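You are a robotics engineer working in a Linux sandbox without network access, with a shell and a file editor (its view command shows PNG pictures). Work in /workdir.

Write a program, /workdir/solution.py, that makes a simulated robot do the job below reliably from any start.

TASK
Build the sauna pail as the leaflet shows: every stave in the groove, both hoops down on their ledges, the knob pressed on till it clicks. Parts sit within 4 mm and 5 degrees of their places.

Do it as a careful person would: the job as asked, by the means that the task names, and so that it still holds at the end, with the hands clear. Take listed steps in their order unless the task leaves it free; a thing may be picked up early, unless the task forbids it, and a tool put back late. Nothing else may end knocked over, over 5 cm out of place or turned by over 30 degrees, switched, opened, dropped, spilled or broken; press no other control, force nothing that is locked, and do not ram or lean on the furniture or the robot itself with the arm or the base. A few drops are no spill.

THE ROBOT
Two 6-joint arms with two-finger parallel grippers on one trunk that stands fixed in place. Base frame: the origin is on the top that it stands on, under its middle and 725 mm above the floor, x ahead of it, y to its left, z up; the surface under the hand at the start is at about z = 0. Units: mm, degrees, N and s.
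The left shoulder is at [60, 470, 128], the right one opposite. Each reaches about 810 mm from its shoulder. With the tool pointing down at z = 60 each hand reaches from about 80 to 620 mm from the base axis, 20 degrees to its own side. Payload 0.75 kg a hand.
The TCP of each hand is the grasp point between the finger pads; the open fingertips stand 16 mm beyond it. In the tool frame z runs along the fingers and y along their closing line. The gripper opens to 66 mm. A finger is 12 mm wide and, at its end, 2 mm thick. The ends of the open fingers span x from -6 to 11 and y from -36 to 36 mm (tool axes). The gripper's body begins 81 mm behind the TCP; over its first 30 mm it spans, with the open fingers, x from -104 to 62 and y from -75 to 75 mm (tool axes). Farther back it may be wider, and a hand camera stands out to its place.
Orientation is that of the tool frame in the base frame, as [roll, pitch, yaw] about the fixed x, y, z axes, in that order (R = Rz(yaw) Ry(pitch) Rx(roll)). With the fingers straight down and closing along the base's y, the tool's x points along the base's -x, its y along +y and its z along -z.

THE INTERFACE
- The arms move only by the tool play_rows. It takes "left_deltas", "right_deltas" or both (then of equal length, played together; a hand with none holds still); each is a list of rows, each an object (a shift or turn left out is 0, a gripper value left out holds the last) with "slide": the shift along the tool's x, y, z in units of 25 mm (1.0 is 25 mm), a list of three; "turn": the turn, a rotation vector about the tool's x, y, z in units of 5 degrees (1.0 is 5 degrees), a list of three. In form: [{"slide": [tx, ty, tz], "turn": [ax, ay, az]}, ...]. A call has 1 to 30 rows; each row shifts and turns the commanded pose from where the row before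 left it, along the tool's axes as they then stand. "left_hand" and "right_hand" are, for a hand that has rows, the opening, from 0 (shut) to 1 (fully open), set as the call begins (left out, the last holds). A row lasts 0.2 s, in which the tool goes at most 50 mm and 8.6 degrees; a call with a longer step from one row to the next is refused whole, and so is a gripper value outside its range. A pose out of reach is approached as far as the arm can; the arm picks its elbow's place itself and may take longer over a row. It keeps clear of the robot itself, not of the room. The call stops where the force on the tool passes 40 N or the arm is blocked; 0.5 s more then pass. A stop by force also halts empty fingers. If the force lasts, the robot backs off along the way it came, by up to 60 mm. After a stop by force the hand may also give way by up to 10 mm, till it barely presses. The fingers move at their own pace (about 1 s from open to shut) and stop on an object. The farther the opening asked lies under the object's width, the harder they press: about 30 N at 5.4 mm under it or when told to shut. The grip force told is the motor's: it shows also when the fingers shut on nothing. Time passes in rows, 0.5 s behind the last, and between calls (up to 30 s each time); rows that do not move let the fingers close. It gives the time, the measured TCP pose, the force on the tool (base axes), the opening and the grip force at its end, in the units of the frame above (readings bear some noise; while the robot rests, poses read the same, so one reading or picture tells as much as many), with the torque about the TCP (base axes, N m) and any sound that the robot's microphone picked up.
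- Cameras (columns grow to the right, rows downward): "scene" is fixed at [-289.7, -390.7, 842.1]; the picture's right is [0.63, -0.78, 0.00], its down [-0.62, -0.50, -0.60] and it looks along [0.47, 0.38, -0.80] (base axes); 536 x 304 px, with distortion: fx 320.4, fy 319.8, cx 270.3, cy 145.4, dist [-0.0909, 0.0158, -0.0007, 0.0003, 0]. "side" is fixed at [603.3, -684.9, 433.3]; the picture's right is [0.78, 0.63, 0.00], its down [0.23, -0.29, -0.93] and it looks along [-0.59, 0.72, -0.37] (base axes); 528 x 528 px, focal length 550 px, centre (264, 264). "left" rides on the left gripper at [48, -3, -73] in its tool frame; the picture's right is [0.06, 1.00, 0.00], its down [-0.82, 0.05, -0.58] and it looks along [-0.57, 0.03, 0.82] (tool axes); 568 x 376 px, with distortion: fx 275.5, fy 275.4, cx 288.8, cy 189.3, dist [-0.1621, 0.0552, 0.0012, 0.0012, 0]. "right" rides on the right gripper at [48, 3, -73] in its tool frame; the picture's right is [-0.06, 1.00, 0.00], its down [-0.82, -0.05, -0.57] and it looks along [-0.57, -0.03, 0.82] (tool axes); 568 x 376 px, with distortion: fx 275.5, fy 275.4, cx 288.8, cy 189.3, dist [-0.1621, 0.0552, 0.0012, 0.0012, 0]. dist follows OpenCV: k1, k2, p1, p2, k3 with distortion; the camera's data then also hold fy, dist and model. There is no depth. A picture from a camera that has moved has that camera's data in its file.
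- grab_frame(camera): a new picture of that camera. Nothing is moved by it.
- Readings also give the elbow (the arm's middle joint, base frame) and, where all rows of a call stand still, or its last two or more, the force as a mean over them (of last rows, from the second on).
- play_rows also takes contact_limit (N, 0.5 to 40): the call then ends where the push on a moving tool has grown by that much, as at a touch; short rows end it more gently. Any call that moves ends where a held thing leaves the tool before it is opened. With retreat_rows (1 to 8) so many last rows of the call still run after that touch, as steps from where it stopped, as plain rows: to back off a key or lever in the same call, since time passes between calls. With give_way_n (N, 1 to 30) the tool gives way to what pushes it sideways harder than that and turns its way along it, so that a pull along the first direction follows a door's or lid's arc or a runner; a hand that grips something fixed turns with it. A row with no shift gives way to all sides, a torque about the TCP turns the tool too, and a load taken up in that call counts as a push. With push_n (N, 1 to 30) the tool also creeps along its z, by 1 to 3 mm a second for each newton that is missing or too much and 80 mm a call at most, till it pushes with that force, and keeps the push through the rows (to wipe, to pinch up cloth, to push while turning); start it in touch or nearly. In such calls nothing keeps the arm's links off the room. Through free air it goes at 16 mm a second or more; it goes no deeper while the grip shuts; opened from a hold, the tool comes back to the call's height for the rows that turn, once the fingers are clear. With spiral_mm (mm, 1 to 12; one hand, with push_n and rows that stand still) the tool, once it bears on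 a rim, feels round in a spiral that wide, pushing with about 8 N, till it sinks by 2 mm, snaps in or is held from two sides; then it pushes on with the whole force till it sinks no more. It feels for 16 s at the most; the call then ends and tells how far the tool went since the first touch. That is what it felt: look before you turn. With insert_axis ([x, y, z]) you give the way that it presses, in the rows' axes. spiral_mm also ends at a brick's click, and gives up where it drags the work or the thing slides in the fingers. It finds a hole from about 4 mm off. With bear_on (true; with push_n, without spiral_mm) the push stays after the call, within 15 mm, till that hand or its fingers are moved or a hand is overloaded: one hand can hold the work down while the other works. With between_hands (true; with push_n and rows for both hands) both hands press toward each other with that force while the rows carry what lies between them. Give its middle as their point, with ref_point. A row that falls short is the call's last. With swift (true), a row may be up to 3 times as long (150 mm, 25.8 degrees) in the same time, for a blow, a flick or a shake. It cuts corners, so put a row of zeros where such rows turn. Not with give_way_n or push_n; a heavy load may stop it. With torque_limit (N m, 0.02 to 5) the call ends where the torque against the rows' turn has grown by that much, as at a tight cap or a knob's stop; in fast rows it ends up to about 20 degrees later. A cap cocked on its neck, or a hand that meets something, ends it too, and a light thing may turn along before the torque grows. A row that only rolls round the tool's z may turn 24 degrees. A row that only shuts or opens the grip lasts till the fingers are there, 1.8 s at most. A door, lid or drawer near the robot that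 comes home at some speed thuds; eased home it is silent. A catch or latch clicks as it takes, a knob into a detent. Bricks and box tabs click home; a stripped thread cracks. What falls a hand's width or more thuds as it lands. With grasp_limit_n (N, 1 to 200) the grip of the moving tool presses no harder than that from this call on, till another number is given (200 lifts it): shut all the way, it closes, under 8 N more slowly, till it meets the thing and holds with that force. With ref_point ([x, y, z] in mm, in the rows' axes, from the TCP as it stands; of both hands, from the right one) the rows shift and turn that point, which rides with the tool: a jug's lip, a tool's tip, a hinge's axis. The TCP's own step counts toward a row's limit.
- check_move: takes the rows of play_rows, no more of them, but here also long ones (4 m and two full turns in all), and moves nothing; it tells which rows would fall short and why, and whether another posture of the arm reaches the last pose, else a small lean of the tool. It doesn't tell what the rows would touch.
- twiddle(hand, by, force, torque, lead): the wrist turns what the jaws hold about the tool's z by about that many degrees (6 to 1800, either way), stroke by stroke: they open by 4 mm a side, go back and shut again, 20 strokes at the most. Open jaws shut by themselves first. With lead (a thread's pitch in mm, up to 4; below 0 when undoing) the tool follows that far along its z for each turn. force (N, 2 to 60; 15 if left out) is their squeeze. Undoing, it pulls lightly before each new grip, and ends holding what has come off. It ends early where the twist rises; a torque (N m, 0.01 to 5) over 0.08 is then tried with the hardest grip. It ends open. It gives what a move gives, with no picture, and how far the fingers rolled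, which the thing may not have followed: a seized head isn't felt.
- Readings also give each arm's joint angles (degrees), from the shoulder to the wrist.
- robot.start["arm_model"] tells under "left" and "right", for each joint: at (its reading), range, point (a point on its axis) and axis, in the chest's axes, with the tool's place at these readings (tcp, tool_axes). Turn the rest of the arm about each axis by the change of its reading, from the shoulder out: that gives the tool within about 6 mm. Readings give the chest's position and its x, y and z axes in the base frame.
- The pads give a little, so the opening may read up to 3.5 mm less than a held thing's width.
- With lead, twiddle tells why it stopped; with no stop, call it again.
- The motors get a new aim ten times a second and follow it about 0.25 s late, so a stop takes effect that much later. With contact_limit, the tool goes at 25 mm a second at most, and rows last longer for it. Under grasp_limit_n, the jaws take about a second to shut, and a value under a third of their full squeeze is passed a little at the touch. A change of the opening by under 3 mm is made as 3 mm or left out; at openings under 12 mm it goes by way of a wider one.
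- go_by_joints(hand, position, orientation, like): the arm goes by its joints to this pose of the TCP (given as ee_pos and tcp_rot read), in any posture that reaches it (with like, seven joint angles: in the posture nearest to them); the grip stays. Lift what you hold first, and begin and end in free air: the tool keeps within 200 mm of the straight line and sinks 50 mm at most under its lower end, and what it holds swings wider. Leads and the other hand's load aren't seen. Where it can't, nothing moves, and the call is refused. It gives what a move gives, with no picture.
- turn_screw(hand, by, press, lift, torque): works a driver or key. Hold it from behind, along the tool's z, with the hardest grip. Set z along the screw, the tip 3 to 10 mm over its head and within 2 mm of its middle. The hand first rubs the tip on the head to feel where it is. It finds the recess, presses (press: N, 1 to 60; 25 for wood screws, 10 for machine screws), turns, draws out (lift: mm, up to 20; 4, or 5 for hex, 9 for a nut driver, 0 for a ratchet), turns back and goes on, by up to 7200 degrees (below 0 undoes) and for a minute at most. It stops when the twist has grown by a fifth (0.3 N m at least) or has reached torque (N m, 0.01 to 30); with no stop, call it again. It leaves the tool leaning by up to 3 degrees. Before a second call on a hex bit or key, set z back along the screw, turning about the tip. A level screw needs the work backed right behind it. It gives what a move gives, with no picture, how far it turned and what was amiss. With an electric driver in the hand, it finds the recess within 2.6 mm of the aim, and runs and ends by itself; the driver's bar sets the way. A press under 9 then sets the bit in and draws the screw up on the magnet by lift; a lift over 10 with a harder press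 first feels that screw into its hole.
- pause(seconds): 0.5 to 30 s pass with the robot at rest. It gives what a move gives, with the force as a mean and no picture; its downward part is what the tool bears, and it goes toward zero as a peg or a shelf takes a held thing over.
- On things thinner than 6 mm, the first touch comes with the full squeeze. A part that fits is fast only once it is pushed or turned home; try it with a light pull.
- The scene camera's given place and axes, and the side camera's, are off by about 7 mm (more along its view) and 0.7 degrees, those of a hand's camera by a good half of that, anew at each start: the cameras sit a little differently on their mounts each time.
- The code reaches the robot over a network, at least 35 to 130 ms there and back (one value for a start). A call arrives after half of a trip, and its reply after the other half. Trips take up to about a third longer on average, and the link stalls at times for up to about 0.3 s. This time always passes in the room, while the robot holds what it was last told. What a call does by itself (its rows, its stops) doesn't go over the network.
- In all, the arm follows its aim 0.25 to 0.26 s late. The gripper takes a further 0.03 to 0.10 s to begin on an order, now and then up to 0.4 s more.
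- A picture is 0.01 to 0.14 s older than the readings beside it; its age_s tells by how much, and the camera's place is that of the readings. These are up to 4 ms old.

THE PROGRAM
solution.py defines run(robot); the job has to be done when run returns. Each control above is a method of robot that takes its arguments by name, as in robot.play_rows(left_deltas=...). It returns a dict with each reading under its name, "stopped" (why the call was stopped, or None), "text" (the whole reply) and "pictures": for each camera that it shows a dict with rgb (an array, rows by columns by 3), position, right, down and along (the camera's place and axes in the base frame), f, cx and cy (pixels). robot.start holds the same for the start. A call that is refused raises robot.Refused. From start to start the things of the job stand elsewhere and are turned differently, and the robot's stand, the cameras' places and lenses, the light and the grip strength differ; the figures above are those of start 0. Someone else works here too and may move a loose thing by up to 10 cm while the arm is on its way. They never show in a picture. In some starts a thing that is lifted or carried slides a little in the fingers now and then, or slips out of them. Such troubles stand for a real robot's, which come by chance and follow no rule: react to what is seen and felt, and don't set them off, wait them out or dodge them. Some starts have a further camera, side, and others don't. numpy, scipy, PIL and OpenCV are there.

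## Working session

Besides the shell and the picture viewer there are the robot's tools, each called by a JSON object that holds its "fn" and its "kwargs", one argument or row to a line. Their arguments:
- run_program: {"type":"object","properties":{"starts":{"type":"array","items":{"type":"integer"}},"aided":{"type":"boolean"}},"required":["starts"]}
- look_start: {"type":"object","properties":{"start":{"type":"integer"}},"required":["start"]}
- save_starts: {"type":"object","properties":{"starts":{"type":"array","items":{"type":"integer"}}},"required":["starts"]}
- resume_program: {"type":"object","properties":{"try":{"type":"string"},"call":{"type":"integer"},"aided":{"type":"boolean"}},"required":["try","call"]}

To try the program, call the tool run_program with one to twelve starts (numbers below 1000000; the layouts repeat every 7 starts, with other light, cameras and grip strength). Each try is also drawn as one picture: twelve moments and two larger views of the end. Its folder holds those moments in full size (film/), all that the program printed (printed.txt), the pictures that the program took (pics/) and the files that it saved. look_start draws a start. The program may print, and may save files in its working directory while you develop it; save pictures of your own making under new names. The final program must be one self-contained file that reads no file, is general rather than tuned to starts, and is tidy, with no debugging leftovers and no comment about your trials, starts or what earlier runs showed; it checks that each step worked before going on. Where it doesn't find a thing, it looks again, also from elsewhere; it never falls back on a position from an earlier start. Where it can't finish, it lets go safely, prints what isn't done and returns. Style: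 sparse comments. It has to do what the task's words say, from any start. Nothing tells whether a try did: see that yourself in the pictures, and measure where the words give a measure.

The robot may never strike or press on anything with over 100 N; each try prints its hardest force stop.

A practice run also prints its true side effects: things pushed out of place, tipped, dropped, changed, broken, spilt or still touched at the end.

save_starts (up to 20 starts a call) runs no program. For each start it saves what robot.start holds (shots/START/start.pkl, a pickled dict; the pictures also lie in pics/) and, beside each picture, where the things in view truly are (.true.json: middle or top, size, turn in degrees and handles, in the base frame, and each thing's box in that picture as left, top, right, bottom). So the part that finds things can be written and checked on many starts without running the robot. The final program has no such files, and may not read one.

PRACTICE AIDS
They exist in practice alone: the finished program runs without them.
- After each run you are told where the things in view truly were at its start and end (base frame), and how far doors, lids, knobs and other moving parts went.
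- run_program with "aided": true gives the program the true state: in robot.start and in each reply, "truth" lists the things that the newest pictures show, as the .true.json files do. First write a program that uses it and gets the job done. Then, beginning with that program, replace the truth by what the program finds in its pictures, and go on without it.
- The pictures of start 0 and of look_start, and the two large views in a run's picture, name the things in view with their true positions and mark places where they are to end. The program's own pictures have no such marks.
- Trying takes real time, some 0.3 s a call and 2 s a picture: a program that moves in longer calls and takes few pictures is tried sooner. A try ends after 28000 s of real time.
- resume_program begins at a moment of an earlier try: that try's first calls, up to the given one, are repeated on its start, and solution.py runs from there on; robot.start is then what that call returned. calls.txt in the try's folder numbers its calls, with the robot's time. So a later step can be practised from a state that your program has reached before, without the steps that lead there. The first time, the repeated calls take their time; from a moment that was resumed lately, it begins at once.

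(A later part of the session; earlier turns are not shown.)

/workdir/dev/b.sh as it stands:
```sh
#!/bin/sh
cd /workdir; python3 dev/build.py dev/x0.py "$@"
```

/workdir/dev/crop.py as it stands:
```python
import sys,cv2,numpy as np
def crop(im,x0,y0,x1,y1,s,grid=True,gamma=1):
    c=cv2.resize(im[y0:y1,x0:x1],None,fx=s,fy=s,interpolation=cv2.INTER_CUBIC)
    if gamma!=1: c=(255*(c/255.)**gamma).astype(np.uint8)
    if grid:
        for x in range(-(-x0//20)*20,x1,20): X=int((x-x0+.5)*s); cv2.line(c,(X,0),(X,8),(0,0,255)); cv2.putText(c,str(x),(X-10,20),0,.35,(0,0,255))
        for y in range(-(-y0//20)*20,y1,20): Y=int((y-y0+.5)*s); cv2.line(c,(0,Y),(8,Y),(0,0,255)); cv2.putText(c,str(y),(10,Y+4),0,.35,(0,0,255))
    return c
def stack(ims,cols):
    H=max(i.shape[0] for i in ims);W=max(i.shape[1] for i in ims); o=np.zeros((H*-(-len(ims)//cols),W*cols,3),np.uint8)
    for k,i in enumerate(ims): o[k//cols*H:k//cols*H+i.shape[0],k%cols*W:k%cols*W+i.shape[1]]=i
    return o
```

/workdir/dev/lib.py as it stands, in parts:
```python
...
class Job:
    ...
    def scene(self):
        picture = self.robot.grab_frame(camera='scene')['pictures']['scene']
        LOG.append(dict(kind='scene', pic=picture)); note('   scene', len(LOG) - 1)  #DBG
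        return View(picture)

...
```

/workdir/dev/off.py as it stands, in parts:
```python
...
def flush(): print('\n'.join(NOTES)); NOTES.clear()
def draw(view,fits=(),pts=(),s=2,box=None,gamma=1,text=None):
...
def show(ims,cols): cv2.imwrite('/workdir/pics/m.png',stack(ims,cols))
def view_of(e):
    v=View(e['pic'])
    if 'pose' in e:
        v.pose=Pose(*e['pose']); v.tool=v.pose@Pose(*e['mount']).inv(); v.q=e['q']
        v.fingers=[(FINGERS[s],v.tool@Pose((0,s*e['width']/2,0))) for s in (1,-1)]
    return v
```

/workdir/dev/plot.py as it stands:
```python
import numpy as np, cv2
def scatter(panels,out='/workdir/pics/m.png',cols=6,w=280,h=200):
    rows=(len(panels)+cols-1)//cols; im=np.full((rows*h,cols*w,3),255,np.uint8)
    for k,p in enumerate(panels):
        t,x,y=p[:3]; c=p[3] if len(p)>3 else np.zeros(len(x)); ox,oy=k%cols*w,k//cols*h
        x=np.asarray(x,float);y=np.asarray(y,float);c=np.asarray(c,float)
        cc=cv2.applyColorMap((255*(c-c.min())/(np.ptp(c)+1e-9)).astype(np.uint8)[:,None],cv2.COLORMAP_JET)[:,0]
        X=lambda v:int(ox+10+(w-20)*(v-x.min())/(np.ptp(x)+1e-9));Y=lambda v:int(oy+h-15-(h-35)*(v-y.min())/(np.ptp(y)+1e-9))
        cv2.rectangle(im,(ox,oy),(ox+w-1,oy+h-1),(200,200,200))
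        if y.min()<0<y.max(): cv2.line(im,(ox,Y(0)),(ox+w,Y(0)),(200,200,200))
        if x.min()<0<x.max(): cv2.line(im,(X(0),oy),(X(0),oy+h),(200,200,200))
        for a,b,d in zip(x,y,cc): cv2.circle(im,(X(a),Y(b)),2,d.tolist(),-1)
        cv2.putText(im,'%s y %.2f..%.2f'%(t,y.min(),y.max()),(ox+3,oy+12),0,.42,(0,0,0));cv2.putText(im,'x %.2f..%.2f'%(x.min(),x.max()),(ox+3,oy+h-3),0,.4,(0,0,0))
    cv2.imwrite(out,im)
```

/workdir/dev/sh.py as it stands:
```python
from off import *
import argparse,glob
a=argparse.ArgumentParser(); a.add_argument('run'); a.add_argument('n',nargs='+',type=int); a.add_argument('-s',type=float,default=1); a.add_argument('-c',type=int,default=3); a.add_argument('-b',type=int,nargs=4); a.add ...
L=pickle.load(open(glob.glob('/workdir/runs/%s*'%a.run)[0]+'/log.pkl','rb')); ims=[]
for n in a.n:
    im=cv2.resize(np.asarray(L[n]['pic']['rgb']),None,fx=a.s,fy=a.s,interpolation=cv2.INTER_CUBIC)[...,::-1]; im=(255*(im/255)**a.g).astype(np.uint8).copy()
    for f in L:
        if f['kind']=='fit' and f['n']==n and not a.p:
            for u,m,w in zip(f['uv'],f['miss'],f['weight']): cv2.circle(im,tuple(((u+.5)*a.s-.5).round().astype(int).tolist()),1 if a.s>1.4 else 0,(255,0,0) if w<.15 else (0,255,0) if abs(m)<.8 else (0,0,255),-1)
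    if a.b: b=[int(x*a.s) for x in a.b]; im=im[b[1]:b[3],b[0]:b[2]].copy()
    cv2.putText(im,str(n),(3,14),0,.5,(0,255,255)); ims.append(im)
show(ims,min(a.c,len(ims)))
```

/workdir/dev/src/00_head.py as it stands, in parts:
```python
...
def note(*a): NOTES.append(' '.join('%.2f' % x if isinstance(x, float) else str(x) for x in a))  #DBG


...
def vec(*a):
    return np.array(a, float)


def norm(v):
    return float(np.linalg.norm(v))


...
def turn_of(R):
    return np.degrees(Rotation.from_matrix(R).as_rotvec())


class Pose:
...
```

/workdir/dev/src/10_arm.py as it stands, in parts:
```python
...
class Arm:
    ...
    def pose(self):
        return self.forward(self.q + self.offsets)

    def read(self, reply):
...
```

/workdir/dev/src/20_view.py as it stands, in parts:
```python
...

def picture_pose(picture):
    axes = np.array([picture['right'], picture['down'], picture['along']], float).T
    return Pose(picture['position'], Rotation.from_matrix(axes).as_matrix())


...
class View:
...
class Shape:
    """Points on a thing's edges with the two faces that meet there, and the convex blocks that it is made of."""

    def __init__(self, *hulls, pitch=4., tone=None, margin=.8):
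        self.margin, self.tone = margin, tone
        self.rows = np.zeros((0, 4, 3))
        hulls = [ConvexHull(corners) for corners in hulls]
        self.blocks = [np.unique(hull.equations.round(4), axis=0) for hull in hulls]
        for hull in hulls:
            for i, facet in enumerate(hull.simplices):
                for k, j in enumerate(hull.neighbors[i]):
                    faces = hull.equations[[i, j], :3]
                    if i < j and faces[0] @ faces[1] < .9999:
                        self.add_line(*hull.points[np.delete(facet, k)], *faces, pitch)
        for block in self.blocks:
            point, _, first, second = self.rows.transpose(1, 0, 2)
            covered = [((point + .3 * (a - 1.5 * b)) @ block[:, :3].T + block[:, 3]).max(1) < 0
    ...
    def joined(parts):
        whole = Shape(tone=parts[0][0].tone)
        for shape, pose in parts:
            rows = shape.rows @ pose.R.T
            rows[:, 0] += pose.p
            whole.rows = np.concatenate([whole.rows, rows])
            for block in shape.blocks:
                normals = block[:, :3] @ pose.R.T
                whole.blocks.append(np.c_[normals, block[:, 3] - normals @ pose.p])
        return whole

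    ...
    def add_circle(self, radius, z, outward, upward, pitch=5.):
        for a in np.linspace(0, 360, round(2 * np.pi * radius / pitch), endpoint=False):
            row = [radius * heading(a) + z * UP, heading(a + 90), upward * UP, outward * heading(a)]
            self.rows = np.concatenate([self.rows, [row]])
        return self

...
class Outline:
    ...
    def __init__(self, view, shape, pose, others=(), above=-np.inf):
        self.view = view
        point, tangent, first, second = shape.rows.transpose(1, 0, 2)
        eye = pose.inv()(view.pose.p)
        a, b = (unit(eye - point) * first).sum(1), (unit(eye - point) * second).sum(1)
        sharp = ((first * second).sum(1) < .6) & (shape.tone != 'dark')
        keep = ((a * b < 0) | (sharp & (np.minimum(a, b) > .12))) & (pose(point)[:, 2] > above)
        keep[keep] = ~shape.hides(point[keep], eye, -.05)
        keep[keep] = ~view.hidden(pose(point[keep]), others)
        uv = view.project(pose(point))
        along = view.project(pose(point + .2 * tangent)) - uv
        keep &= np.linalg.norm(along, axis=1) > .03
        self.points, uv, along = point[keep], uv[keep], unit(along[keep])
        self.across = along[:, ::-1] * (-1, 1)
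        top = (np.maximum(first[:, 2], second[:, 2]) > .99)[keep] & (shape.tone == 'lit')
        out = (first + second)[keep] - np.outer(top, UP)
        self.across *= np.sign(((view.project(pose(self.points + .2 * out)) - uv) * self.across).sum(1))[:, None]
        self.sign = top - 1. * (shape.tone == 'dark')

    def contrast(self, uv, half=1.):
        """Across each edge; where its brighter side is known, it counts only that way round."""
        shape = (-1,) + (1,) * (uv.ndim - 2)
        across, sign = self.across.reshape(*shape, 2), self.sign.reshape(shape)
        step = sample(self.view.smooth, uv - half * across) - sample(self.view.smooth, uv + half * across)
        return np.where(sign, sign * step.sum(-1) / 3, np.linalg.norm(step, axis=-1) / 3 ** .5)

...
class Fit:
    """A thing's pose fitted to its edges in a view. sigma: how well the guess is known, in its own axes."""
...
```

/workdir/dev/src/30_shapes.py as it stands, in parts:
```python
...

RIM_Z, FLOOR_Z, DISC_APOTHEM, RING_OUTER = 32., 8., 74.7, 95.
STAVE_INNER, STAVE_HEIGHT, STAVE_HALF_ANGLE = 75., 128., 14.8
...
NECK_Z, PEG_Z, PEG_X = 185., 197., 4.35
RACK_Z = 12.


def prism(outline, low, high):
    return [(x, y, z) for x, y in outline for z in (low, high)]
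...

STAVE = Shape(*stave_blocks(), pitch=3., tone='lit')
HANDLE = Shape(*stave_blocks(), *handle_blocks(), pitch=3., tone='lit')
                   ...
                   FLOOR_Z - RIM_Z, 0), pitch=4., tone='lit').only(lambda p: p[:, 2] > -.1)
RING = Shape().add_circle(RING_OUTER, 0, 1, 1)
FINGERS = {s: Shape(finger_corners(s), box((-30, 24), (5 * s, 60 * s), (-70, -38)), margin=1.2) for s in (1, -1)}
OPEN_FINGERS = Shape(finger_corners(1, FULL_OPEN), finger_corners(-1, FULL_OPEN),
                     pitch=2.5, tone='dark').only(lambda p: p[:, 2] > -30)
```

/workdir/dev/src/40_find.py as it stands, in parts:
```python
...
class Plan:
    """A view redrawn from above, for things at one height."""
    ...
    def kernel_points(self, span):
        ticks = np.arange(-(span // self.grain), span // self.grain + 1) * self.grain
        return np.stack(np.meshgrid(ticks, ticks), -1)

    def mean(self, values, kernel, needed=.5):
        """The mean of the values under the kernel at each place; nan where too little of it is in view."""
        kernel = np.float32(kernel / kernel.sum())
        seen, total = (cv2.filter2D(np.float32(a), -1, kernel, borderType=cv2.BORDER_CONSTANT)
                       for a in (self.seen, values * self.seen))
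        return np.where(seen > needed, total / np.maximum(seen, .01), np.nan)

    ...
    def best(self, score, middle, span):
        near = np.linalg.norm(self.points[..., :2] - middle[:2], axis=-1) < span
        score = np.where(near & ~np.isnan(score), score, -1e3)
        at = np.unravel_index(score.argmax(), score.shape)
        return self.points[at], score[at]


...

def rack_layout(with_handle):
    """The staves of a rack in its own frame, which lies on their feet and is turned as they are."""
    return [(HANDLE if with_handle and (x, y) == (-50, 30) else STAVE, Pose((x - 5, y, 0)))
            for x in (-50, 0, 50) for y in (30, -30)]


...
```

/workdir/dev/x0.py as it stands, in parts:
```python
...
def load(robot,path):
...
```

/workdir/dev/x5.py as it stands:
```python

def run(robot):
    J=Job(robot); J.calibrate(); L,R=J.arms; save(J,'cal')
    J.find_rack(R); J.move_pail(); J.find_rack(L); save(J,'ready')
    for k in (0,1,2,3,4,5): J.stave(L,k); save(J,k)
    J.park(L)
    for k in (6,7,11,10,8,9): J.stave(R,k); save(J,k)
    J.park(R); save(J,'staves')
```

View /workdir/pics/m.png

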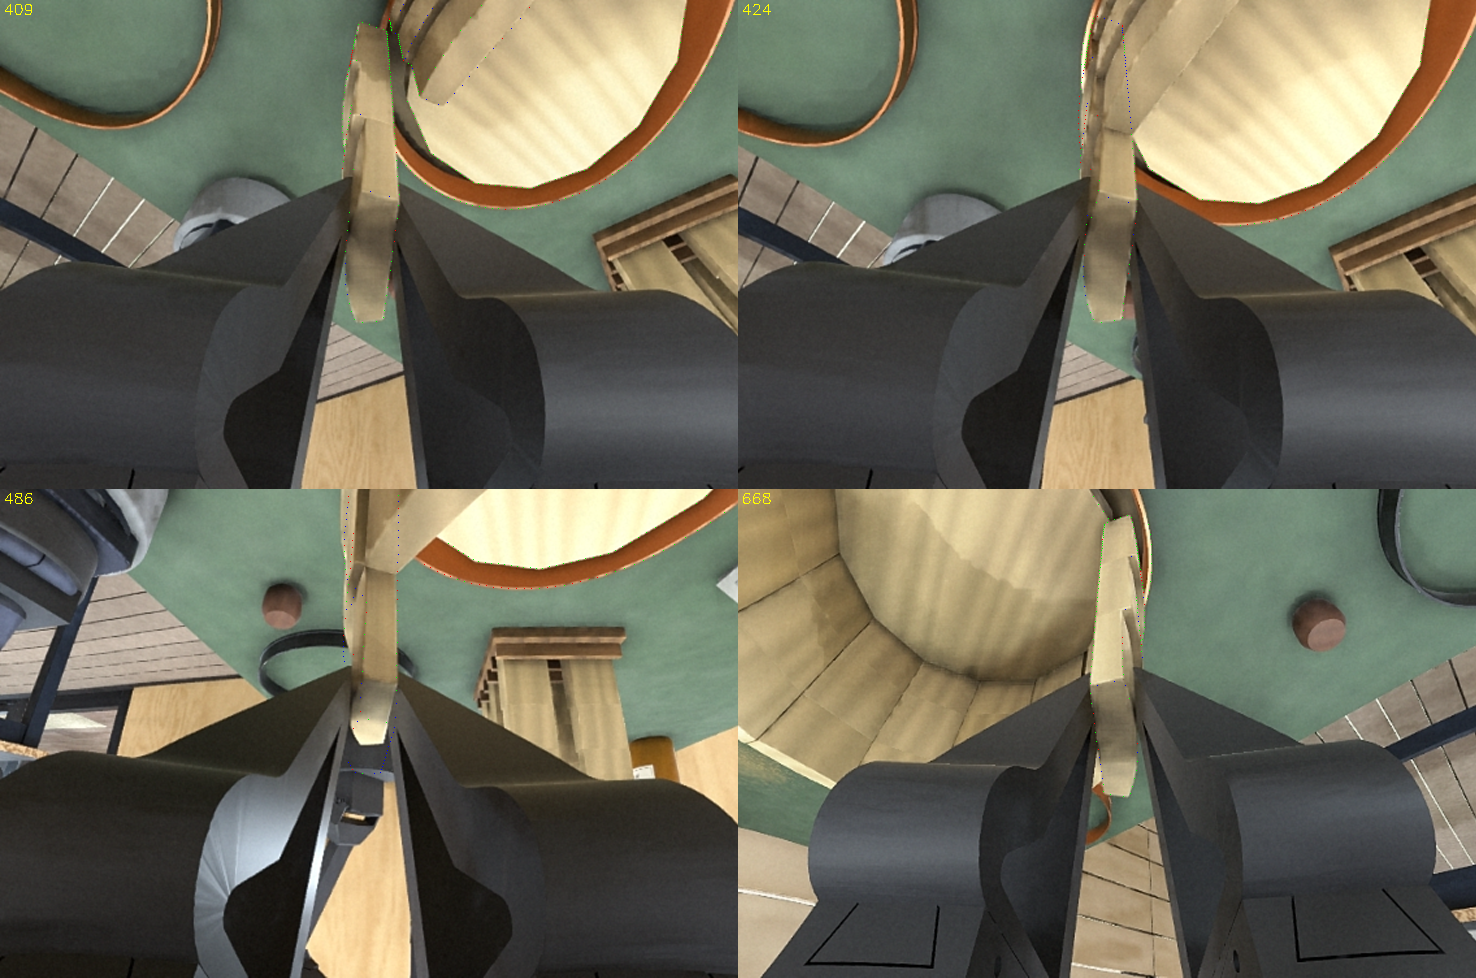

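```bash
cd /workdir/dev; grep -n "pic\|scene" ../runs/013_start1/notes.txt | head -40; cat x1.py | head -50; python3 - <<'EOF'
import json,glob
for n in range(7):
    t=json.load(open(glob.glob('/workdir/shots/%d/pics/*scene.true.json'%n)[0]))
    t=t['things'] if isinstance(t,dict) else t
    print(n,[(x['name'][:6],x.get('middle') or x.get('top'),x.get('turn')) for x in t if x['name'] not in('stave',)])
print(t[0])
EOF
```

```text
1:   scene 4
2:scene disc [205.  -27.5  32. ] 1.359297
4:   pic 6 left
6:   pic 8 left
8:   pic 10 left
12:   pic 12 left
14:   pic 14 left
25:   pic 17 right
27:   pic 19 right
29:   pic 21 right
33:   pic 23 right
35:   pic 25 right
51:   pic 29 left
53:   pic 31 left
55:   pic 34 left
57:   pic 36 left
59:   pic 38 left
60:   pic 41 left
62:   pic 46 left
64:   pic 50 left
66:   pic 55 right
68:   pic 58 right
70:   pic 60 right
72:   pic 63 right
74:   pic 65 right

def things(robot,name):
    t=robot.start['truth']; t=t['things'] if isinstance(t,dict) else t
    return [x for x in t if x['name']==name]
def aim(cam,target,roll,arm):
    z=unit(np.array(target,float)-cam); x=unit(np.cross(z,UP))*-1; y=np.cross(z,x)
    return Pose(cam,np.c_[x,y,z]@rot_z(roll))@arm.mount.inv()
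def run(robot):
    L,R=Arm(robot,'left'),Arm(robot,'right')
    L.offsets=vec(-.89,.86,-.88,-.15,2.91,-7.7); L.mount=L.stated_mount@Pose((0,0,0),rot_of((-.41,.2,.1))); L.mount=L.mount.shifted(L.mount.R@vec(1.2,.1,-3.9))
    R.offsets=vec(-1.84,-.48,.85,3.12,1.61,-.3); R.mount=R.stated_mount.shifted(R.stated_mount.R@vec(-4.6,1,6))
    L.swing(Pose((250,200,290),DOWN)); R.swing(Pose((250,-200,260),DOWN))
    rng=np.random.default_rng(0)
    R.swing(Pose((200,-60,200),DOWN))
    for i in range(14):
        g=Pose((rng.uniform(180,270),rng.uniform(-70,20),rng.uniform(130,170)),rot_z(rng.uniform(-40,40))@DOWN)
        R.swing(g.shifted(vec(0,0,15))); R.line(g,step=8); note('target',g.p); R.settle(g,(0,0,110),within=.3,turn=.5)
        for k in range(2):
            g=g.shifted(rng.uniform(-2,2,3)*[1,1,0]); note('small'); R.settle(g,(0,0,110),within=.3,turn=.5)
    for w in [66,50,30,10,0]: R.grip(w); R.look()
    s=[t for t in things(robot,'stave') if t['centre'][1]<0][0]
    g=Pose((*s['centre'][:2],134),rot_z(s['yaw']+90)@DOWN)
    R.swing(Pose((220,-100,220),DOWN),g.shifted(vec(-60,0,70)),opening=66); R.look()
    R.line(g.shifted(vec(-20,0,40))); R.look()
    R.line(g.shifted(vec(0,0,30)),opening=36); R.settle(g.shifted(vec(0,0,30))); R.look()
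    R.line(g,step=8); R.look(); note('w',R.grip(0)); R.look()
    R.line(g.shifted(vec(0,0,40)),step=8); R.look(); R.line(g.shifted(vec(0,0,130))); R.look()
    c=vec(230,-110,215)
    R.line(Pose((230,-110,264),DOWN)); R.line(Pose(c,DOWN)); R.look()
    T=rot_x(65)
    def rp(yaw,d=0): return Pose(vec(230,-48,215)+d*vec(0,.906,-.42),T@rot_z(yaw)@DOWN)
    R.swing(Pose((230,-80,240),DOWN),rp(0))
    L.swing(Pose((243,130,285),DOWN)); L.line(Pose((243,45,265),DOWN),rest=2)
    for yaw in [0,30,60,90,120,150,170]:
        note(R.slack(rp(yaw)),R.slack(rp(-yaw)))
    for yaw in [0,-30,-60,-90,-120,-150,-180]:
        if R.slack(rp(yaw))>0: R.swing(rp(yaw),rest=2); L.look(); R.look()
    R.swing(rp(-90))
    L.line(Pose((243,110,240),rot_x(-25)@DOWN),rest=2); L.look()
    R.swing(rp(0),rest=2); L.look()
0 [('pail b', None, None), ('handle', None, None), ('copper', None, None), ('black ', None, None), ('grip k', None, None)]
1 [('pail b', None, None), ('handle', None, None), ('copper', None, None), ('black ', None, None), ('grip k', None, None)]
2 [('pail b', None, None), ('handle', None, None), ('copper', None, None), ('black ', None, None), ('grip k', None, None)]
3 [('pail b', None, None), ('handle', None, None), ('copper', None, None), ('black ', None, None), ('grip k', None, None)]
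4 [('pail b', None, None), ('handle', None, None), ('copper', None, None), ('black ', None, None), ('grip k', None, None)]
5 [('pail b', None, None), ('handle', None, None), ('copper', None, None), ('black ', None, None), ('grip k', None, None)]
6 [('pail b', None, None), ('handle', None, None), ('copper', None, None), ('black ', None, None), ('grip k', None, None)]
{'name': 'pail bottom', 'centre': [162.0, -15.0, 16.0], 'size': [190.0, 190.0, 32.0], 'yaw': -88.0, 'tilt': 0, 'foot_top_z': [0.0, 32.0], 'box': [242, 120, 307, 174]}
```

```bash
cd /workdir/dev; python3 - <<'EOF'
import json,glob
for n in range(7):
    t=json.load(open(glob.glob('/workdir/shots/%d/pics/*scene.true.json'%n)[0]))
    t=t['things'] if isinstance(t,dict) else t
    print(n,[(x['name'][:6],[int(v) for v in x['centre'][:2]],int(x['yaw'])) for x in t if x['name'] not in('stave',)])
print([ (x['name'],x['size']) for x in t])
EOF
python3 sh.py 013 29 31 34 36 38 41 46 50 55 58 60 63 65 -c 4 -s 0.8 -p
```

```text
0 [('pail b', [186, 13], -77), ('handle', [258, 278], -101), ('copper', [38, 254], -89), ('black ', [23, -251], -84), ('grip k', [18, -95], -94)]
1 [('pail b', [207, -26], -95), ('handle', [319, 233], -106), ('copper', [73, 193], -90), ('black ', [71, -279], -100), ('grip k', [67, -137], -73)]
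2 [('pail b', [218, -51], -94), ('handle', [312, 208], -97), ('copper', [81, 200], -100), ('black ', [78, -279], -80), ('grip k', [32, -126], -89)]
3 [('pail b', [203, -39], -99), ('handle', [320, 242], -91), ('copper', [82, 199], -104), ('black ', [62, -266], -90), ('grip k', [-1, -117], -90)]
4 [('pail b', [219, -53], -90), ('handle', [301, 198], -95), ('copper', [85, 207], -94), ('black ', [86, -271], -91), ('grip k', [5, -121], -112)]
5 [('pail b', [212, -37], -86), ('handle', [311, 251], -105), ('copper', [72, 201], -92), ('black ', [71, -277], -93), ('grip k', [3, -134], -85)]
6 [('pail b', [162, -15], -88), ('handle', [264, 226], -95), ('copper', [23, 238], -97), ('black ', [23, -262], -93), ('grip k', [30, -118], -83)]
[('pail bottom', [190.0, 190.0, 32.0]), ('handle stave', [16.0, 47.0, 197.0]), ('stave', [16.0, 47.0, 128.0]), ('stave', [16.0, 47.0, 128.0]), ('stave', [16.0, 47.0, 128.0]), ('stave', [16.0, 47.0, 128.0]), ('stave', [16.0, 47.0, 128.0]), ('stave', [16.0, 47.0, 128.0]), ('stave', [16.0, 47.0, 128.0]), ('stave', [16.0, 47.0, 128.0]), ('stave', [16.0, 47.0, 128.0]), ('stave', [16.0, 47.0, 128.0]), ('stave', [16.0, 47.0, 128.0]), ('copper hoop', [183.0, 183.0, 18.0]), ('black hoop', [177.0, 177.0, 18.0]), ('grip knob', [31.0, 31.0, 28.0])]
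```

View /workdir/pics/m.png

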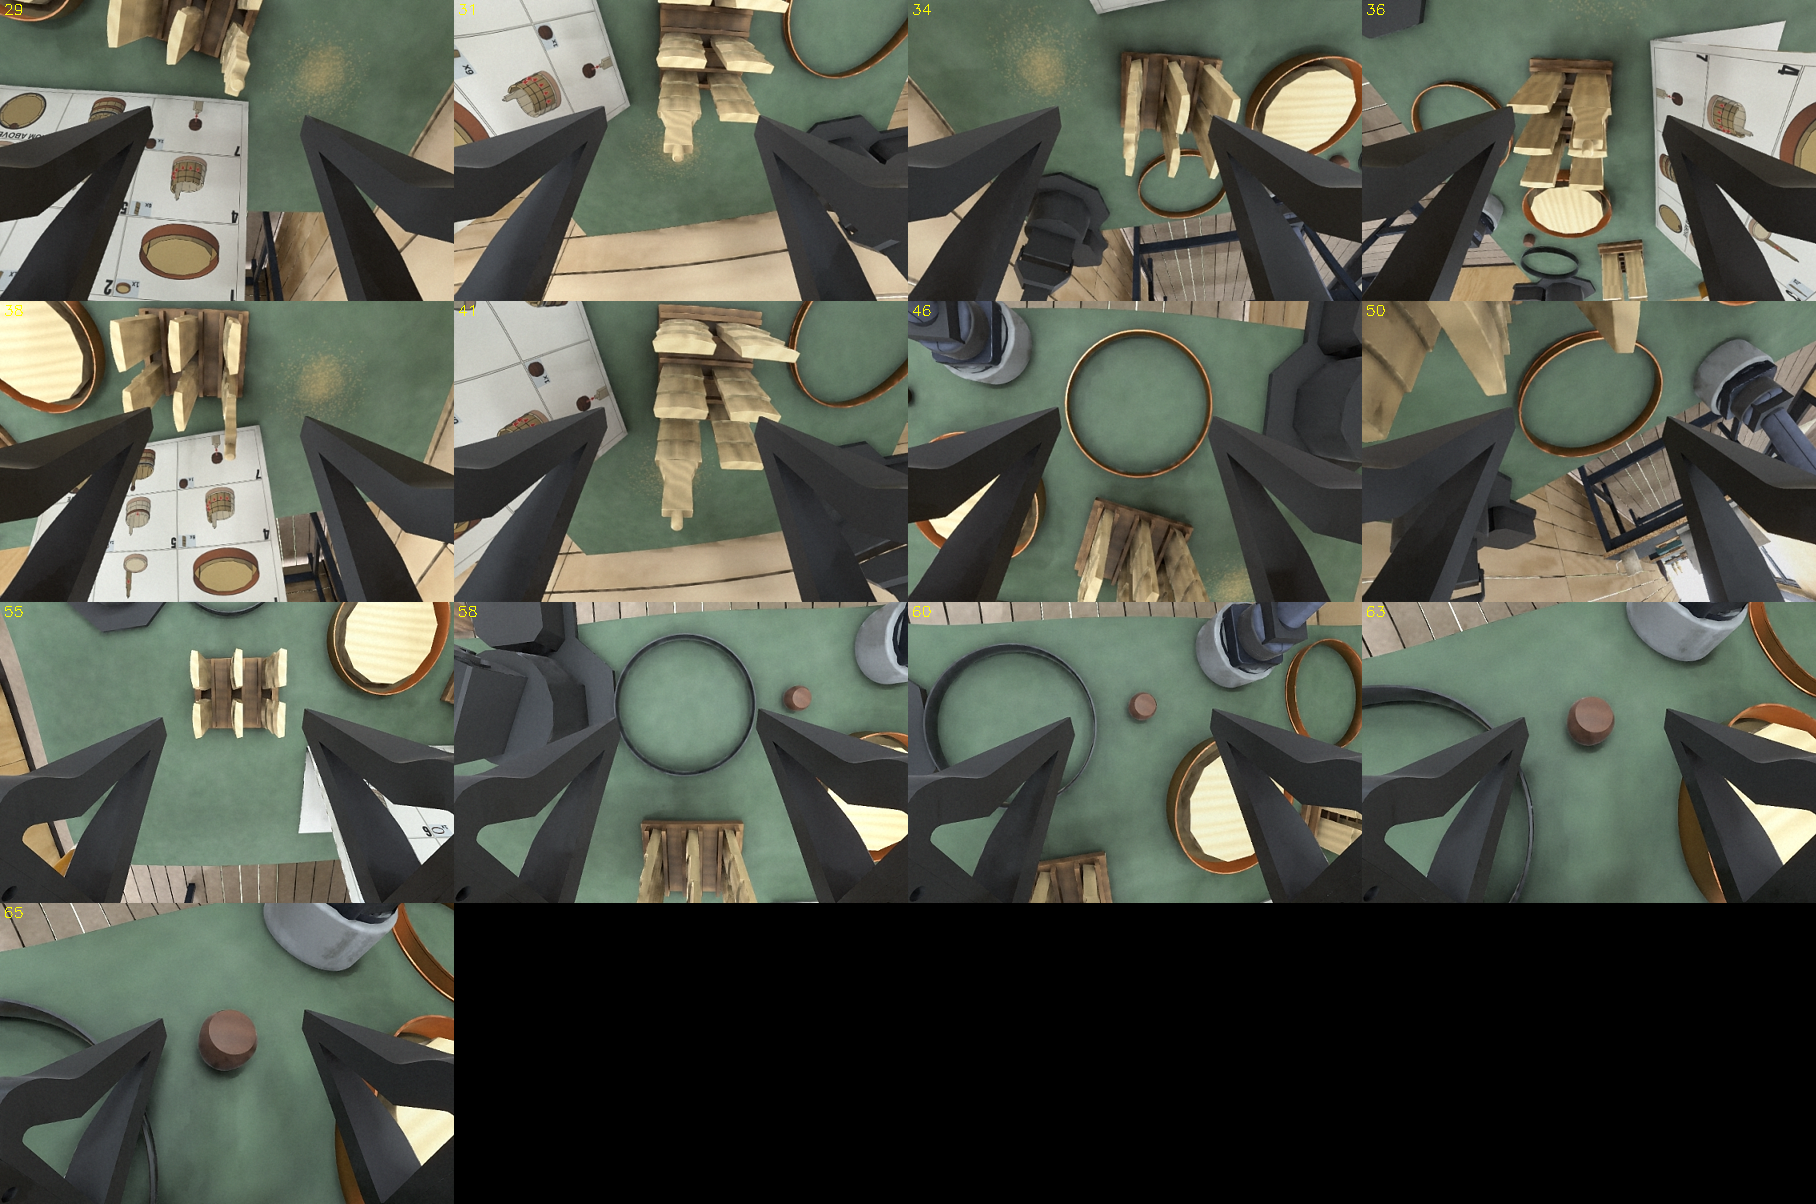

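```bash
cd /workdir/dev; python3 - <<'EOF'
import re
p='src/20_view.py'; s=open(p).read()
s=s.replace('''    """Points on a thing's edges with the two faces that meet there, and the convex blocks that it is made of."""

    def __init__(self, *hulls, pitch=4., tone=None, margin=.8):
        self.margin, self.tone = margin, tone
''','''    """Points on a thing's edges with the two faces that meet there, and the convex blocks that it is made of.

    A thing with a tint is known by its silhouette, being that way off the colour around it.
    """

    def __init__(self, *hulls, pitch=4., tint=None, margin=.8):
        self.margin, self.tint = margin, tint
''')
s=s.replace("whole = Shape(tone=parts[0][0].tone)","whole = Shape(tint=parts[0][0].tint)")
s=s.replace("sharp = ((first * second).sum(1) < .6) & (shape.tone != 'dark')","sharp = ((first * second).sum(1) < .6) & (shape.tint is None)")
s=s.replace("top = (np.maximum(first[:, 2], second[:, 2]) > .99)[keep] & (shape.tone == 'lit')","top = (np.maximum(first[:, 2], second[:, 2]) > .99)[keep] & (shape.tint is None)")
s=s.replace("        self.sign = top - 1. * (shape.tone == 'dark')\n","        self.signed, self.tint = (top, BRIGHT) if shape.tint is None else (np.ones_like(top), shape.tint)\n")
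s=s.replace('''        """Across each edge; where its brighter side is known, it counts only that way round."""''','''        """Across each edge. Wooden tops count only as brighter, tinted things only as tinted."""''')
s=s.replace("across, sign = self.across.reshape(*shape, 2), self.sign.reshape(shape)","across = self.across.reshape(*shape, 2)")
s=s.replace("return np.where(sign, sign * step.sum(-1) / 3, np.linalg.norm(step, axis=-1) / 3 ** .5)","return np.where(self.signed.reshape(shape), step @ self.tint, np.linalg.norm(step, axis=-1) / 3 ** .5)")
s=s.replace("def picture_pose(picture):","BRIGHT = vec(1, 1, 1) / 3\n\n\ndef picture_pose(picture):")
open(p,'w').write(s)
p='src/30_shapes.py'; s=open(p).read()
s=s.replace(", tone='lit'","").replace("tone='dark'","tint=-BRIGHT").replace("32., 8., 74.7","32., 6., 74.7")
s=s.replace("RING = Shape().add_circle(RING_OUTER, 0, 1, 1)","RING = Shape(tint=COPPER).add_circle(RING_OUTER, 0, 1, 1)")
s=s.replace("RACK_Z = 12.\n","RACK_Z = 12.\nHOOP_HEIGHT, HOOP_WALL = 18., 3.\nCOPPER = vec(.4, -.3, -.4)\n")
s=s.replace("STAVE = Shape(",'''class Hoop(Shape):
    """In its own frame, whose origin is the middle of its lower edge."""

    def __init__(self, name, radius, ledge, tint):
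        super().__init__(tint=tint)
        self.name, self.radius, self.ledge = name, radius, ledge
        for (r, outward), (z, upward) in itertools.product(((radius, 1), (radius - HOOP_WALL, -1)), ((0, -1), (HOOP_HEIGHT, 1))):
            self.add_circle(r, z, outward, upward)


COPPER_HOOP, BLACK_HOOP = Hoop('copper hoop', 91.5, 58., COPPER), Hoop('black hoop', 88.5, 98., -BRIGHT)
STAVE = Shape(''',1)
open(p,'w').write(s)
p='src/40_find.py'; s=open(p).read()
s=s.replace("def rack_layout(",'''def spot_hoop(view, hoop, middle, span):
    plan = Plan(view, middle, span + 115, HOOP_HEIGHT / 2, 2.)
    tone = np.log(plan.rgb + 8) @ hoop.tint
    r = np.linalg.norm(plan.kernel_points(hoop.radius + 22), axis=-1) - hoop.radius + HOOP_WALL / 2
    wall, inside, outside = (plan.mean(tone, abs(r - at) < 3, .4) for at in (0, -13, 13))
    return plan.best(wall - np.maximum(inside, outside), middle, span)


def fit_hoop(view, hoop, middle, span):
    place, score = spot_hoop(view, hoop, middle, span)
    fit = Fit(view, [hoop], Pose(place * (1, 1, 0)), (5, 5, 2, .7, .7, .01), reaches=(7, 4, 2.5, 1.5))
    note('   hoop', hoop.name, score, fit.share, fit.count, fit.pose.p, turn_of(fit.pose.R))  #DBG
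    if score > .08 and fit.share > .6 and fit.count > 60:
        return fit


def rack_layout(''',1)
open(p,'w').write(s)
EOF
./b.sh dev/x5.py; cat > t5.py <<'EOF'
from off import *
import json,glob,time
for n in range(20):
    st=pickle.load(open('/workdir/shots/%d/start.pkl'%n,'rb')); v=View(st['pictures']['scene'])
    t=json.load(open(glob.glob('/workdir/shots/%d/pics/*scene.true.json'%n)[0])); t=t['things'] if isinstance(t,dict) else t
    out=[]
    for h,y in ((COPPER_HOOP,230),(BLACK_HOOP,-260)):
        p,s=spot_hoop(v,h,vec(60,y,0),150); c=[x['centre'] for x in t if x['name']==h.name]
        out+=[(p-c[0])[:2] if c else p,round(float(s),2)]
    print(n,*out)
L=pickle.load(open('/workdir/runs/013_start1/log.pkl','rb')); ims=[]
for n,h,m in ((46,COPPER_HOOP,(60,230,0)),(50,COPPER_HOOP,(60,230,0)),(58,BLACK_HOOP,(60,-260,0)),(60,BLACK_HOOP,(60,-260,0))):
    v=view_of(L[n]); t0=time.time(); f=fit_hoop(v,h,vec(*m),120); print(time.time()-t0); flush()
    if f: ims.append(draw(v,[f],s=2.5,box=(0,0,420,260)))
show(ims,2)
EOF
python3 t5.py
```

```text
0 [11. -1.] 0.2 [  2. -10.] 0.36
1 [-2. -2.] 0.24 [-2. -4.] 0.28
2 [-26.  -7.] 0.17 [-31. -12.] 0.35
3 [-7. 26.] 0.21 [-3. 23.] 0.37
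4 [-8. 24.] 0.14 [-3. 12.] 0.51
5 [ 7. 12.] 0.25 [0. 4.] 0.46
6 [12.  7.] 0.31 [10.  7.] 0.7
7 [ -9. -13.] 0.2 [-14.  -8.] 0.63
8 [6. 4.] 0.29 [12.  2.] 0.43
9 [-20.   7.] 0.28 [-27.  16.] 0.5
10 [11.  6.] 0.24 [-3.  5.] 0.43
11 [10. 12.] 0.4 [ 9. 12.] 0.45
12 [-29.  30.] 0.19 [-22.  16.] 0.35
13 [12.  3.] 0.25 [ 8. -1.] 0.41
14 [-11.  15.] 0.2 [-10.   6.] 0.35
15 [-12.  -6.] 0.2 [-8. -6.] 0.63
16 [4. 3.] 0.22 [1. 0.] 0.35
17 [ -3. -10.] 0.2 [-3. -5.] 0.37
18 [ 8. 14.] 0.37 [ 5. 20.] 0.41
19 [-27.  12.] 0.16 [-28.  16.] 0.33
0.14080500602722168
   hoop copper hoop 0.4197408 0.50 109 [ 71.98 191.06  -1.24] [ 0.26 -0.48 -0.  ]
0.12098526954650879
   hoop copper hoop 0.43491775 0.48 109 [ 70.84 189.91  -2.71] [0.77 1.17 0.  ]
0.11836624145507812
   hoop black hoop 0.5100608 0.58 121 [  69.62 -283.4    -6.64] [-0.49 -0.67  0.  ]
0.11851000785827637
   hoop black hoop 0.50767374 0.63 97 [  69.69 -284.9    -5.02] [ 0.48 -0.05 -0.  ]
```

View /workdir/pics/m.png

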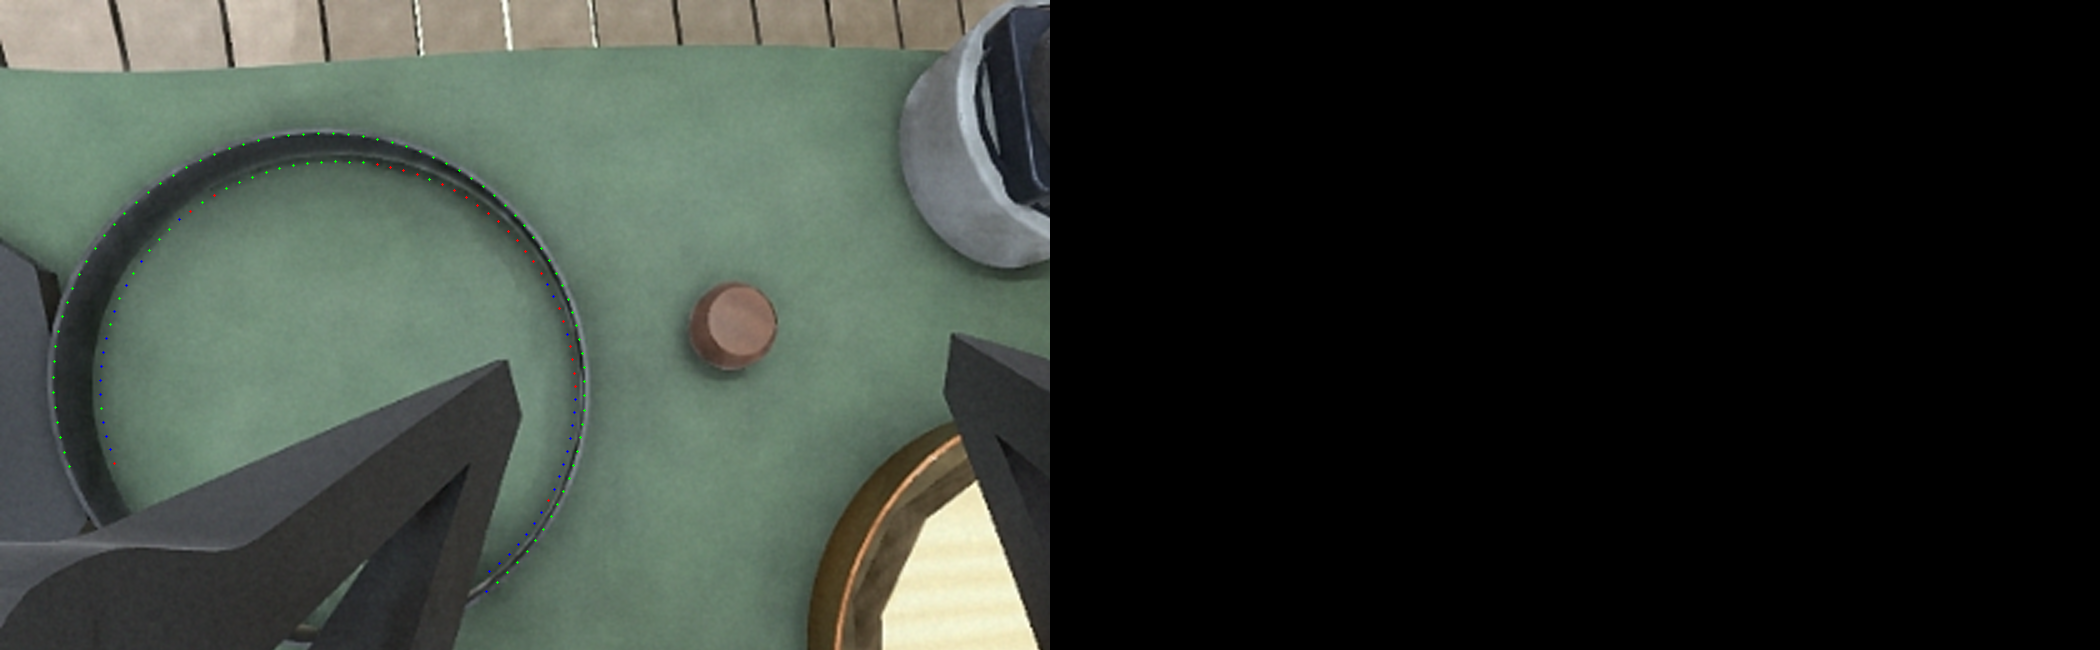

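```bash
cd /workdir/dev; cat > t6.py <<'EOF'
from off import *
L=pickle.load(open('/workdir/runs/013_start1/log.pkl','rb'))
ims=[draw(view_of(L[63]),s=5,box=(0,90,200,200),gamma=.6),draw(view_of(L[65]),s=5,box=(0,110,200,220),gamma=.6),draw(view_of(L[50]),s=5,box=(185,30,385,140),gamma=.8),draw(view_of(L[50]),s=5,box=(185,100,385,210),gamma=.8)]
show(ims,2)
EOF
python3 t6.py
```

```text
(no output)
```

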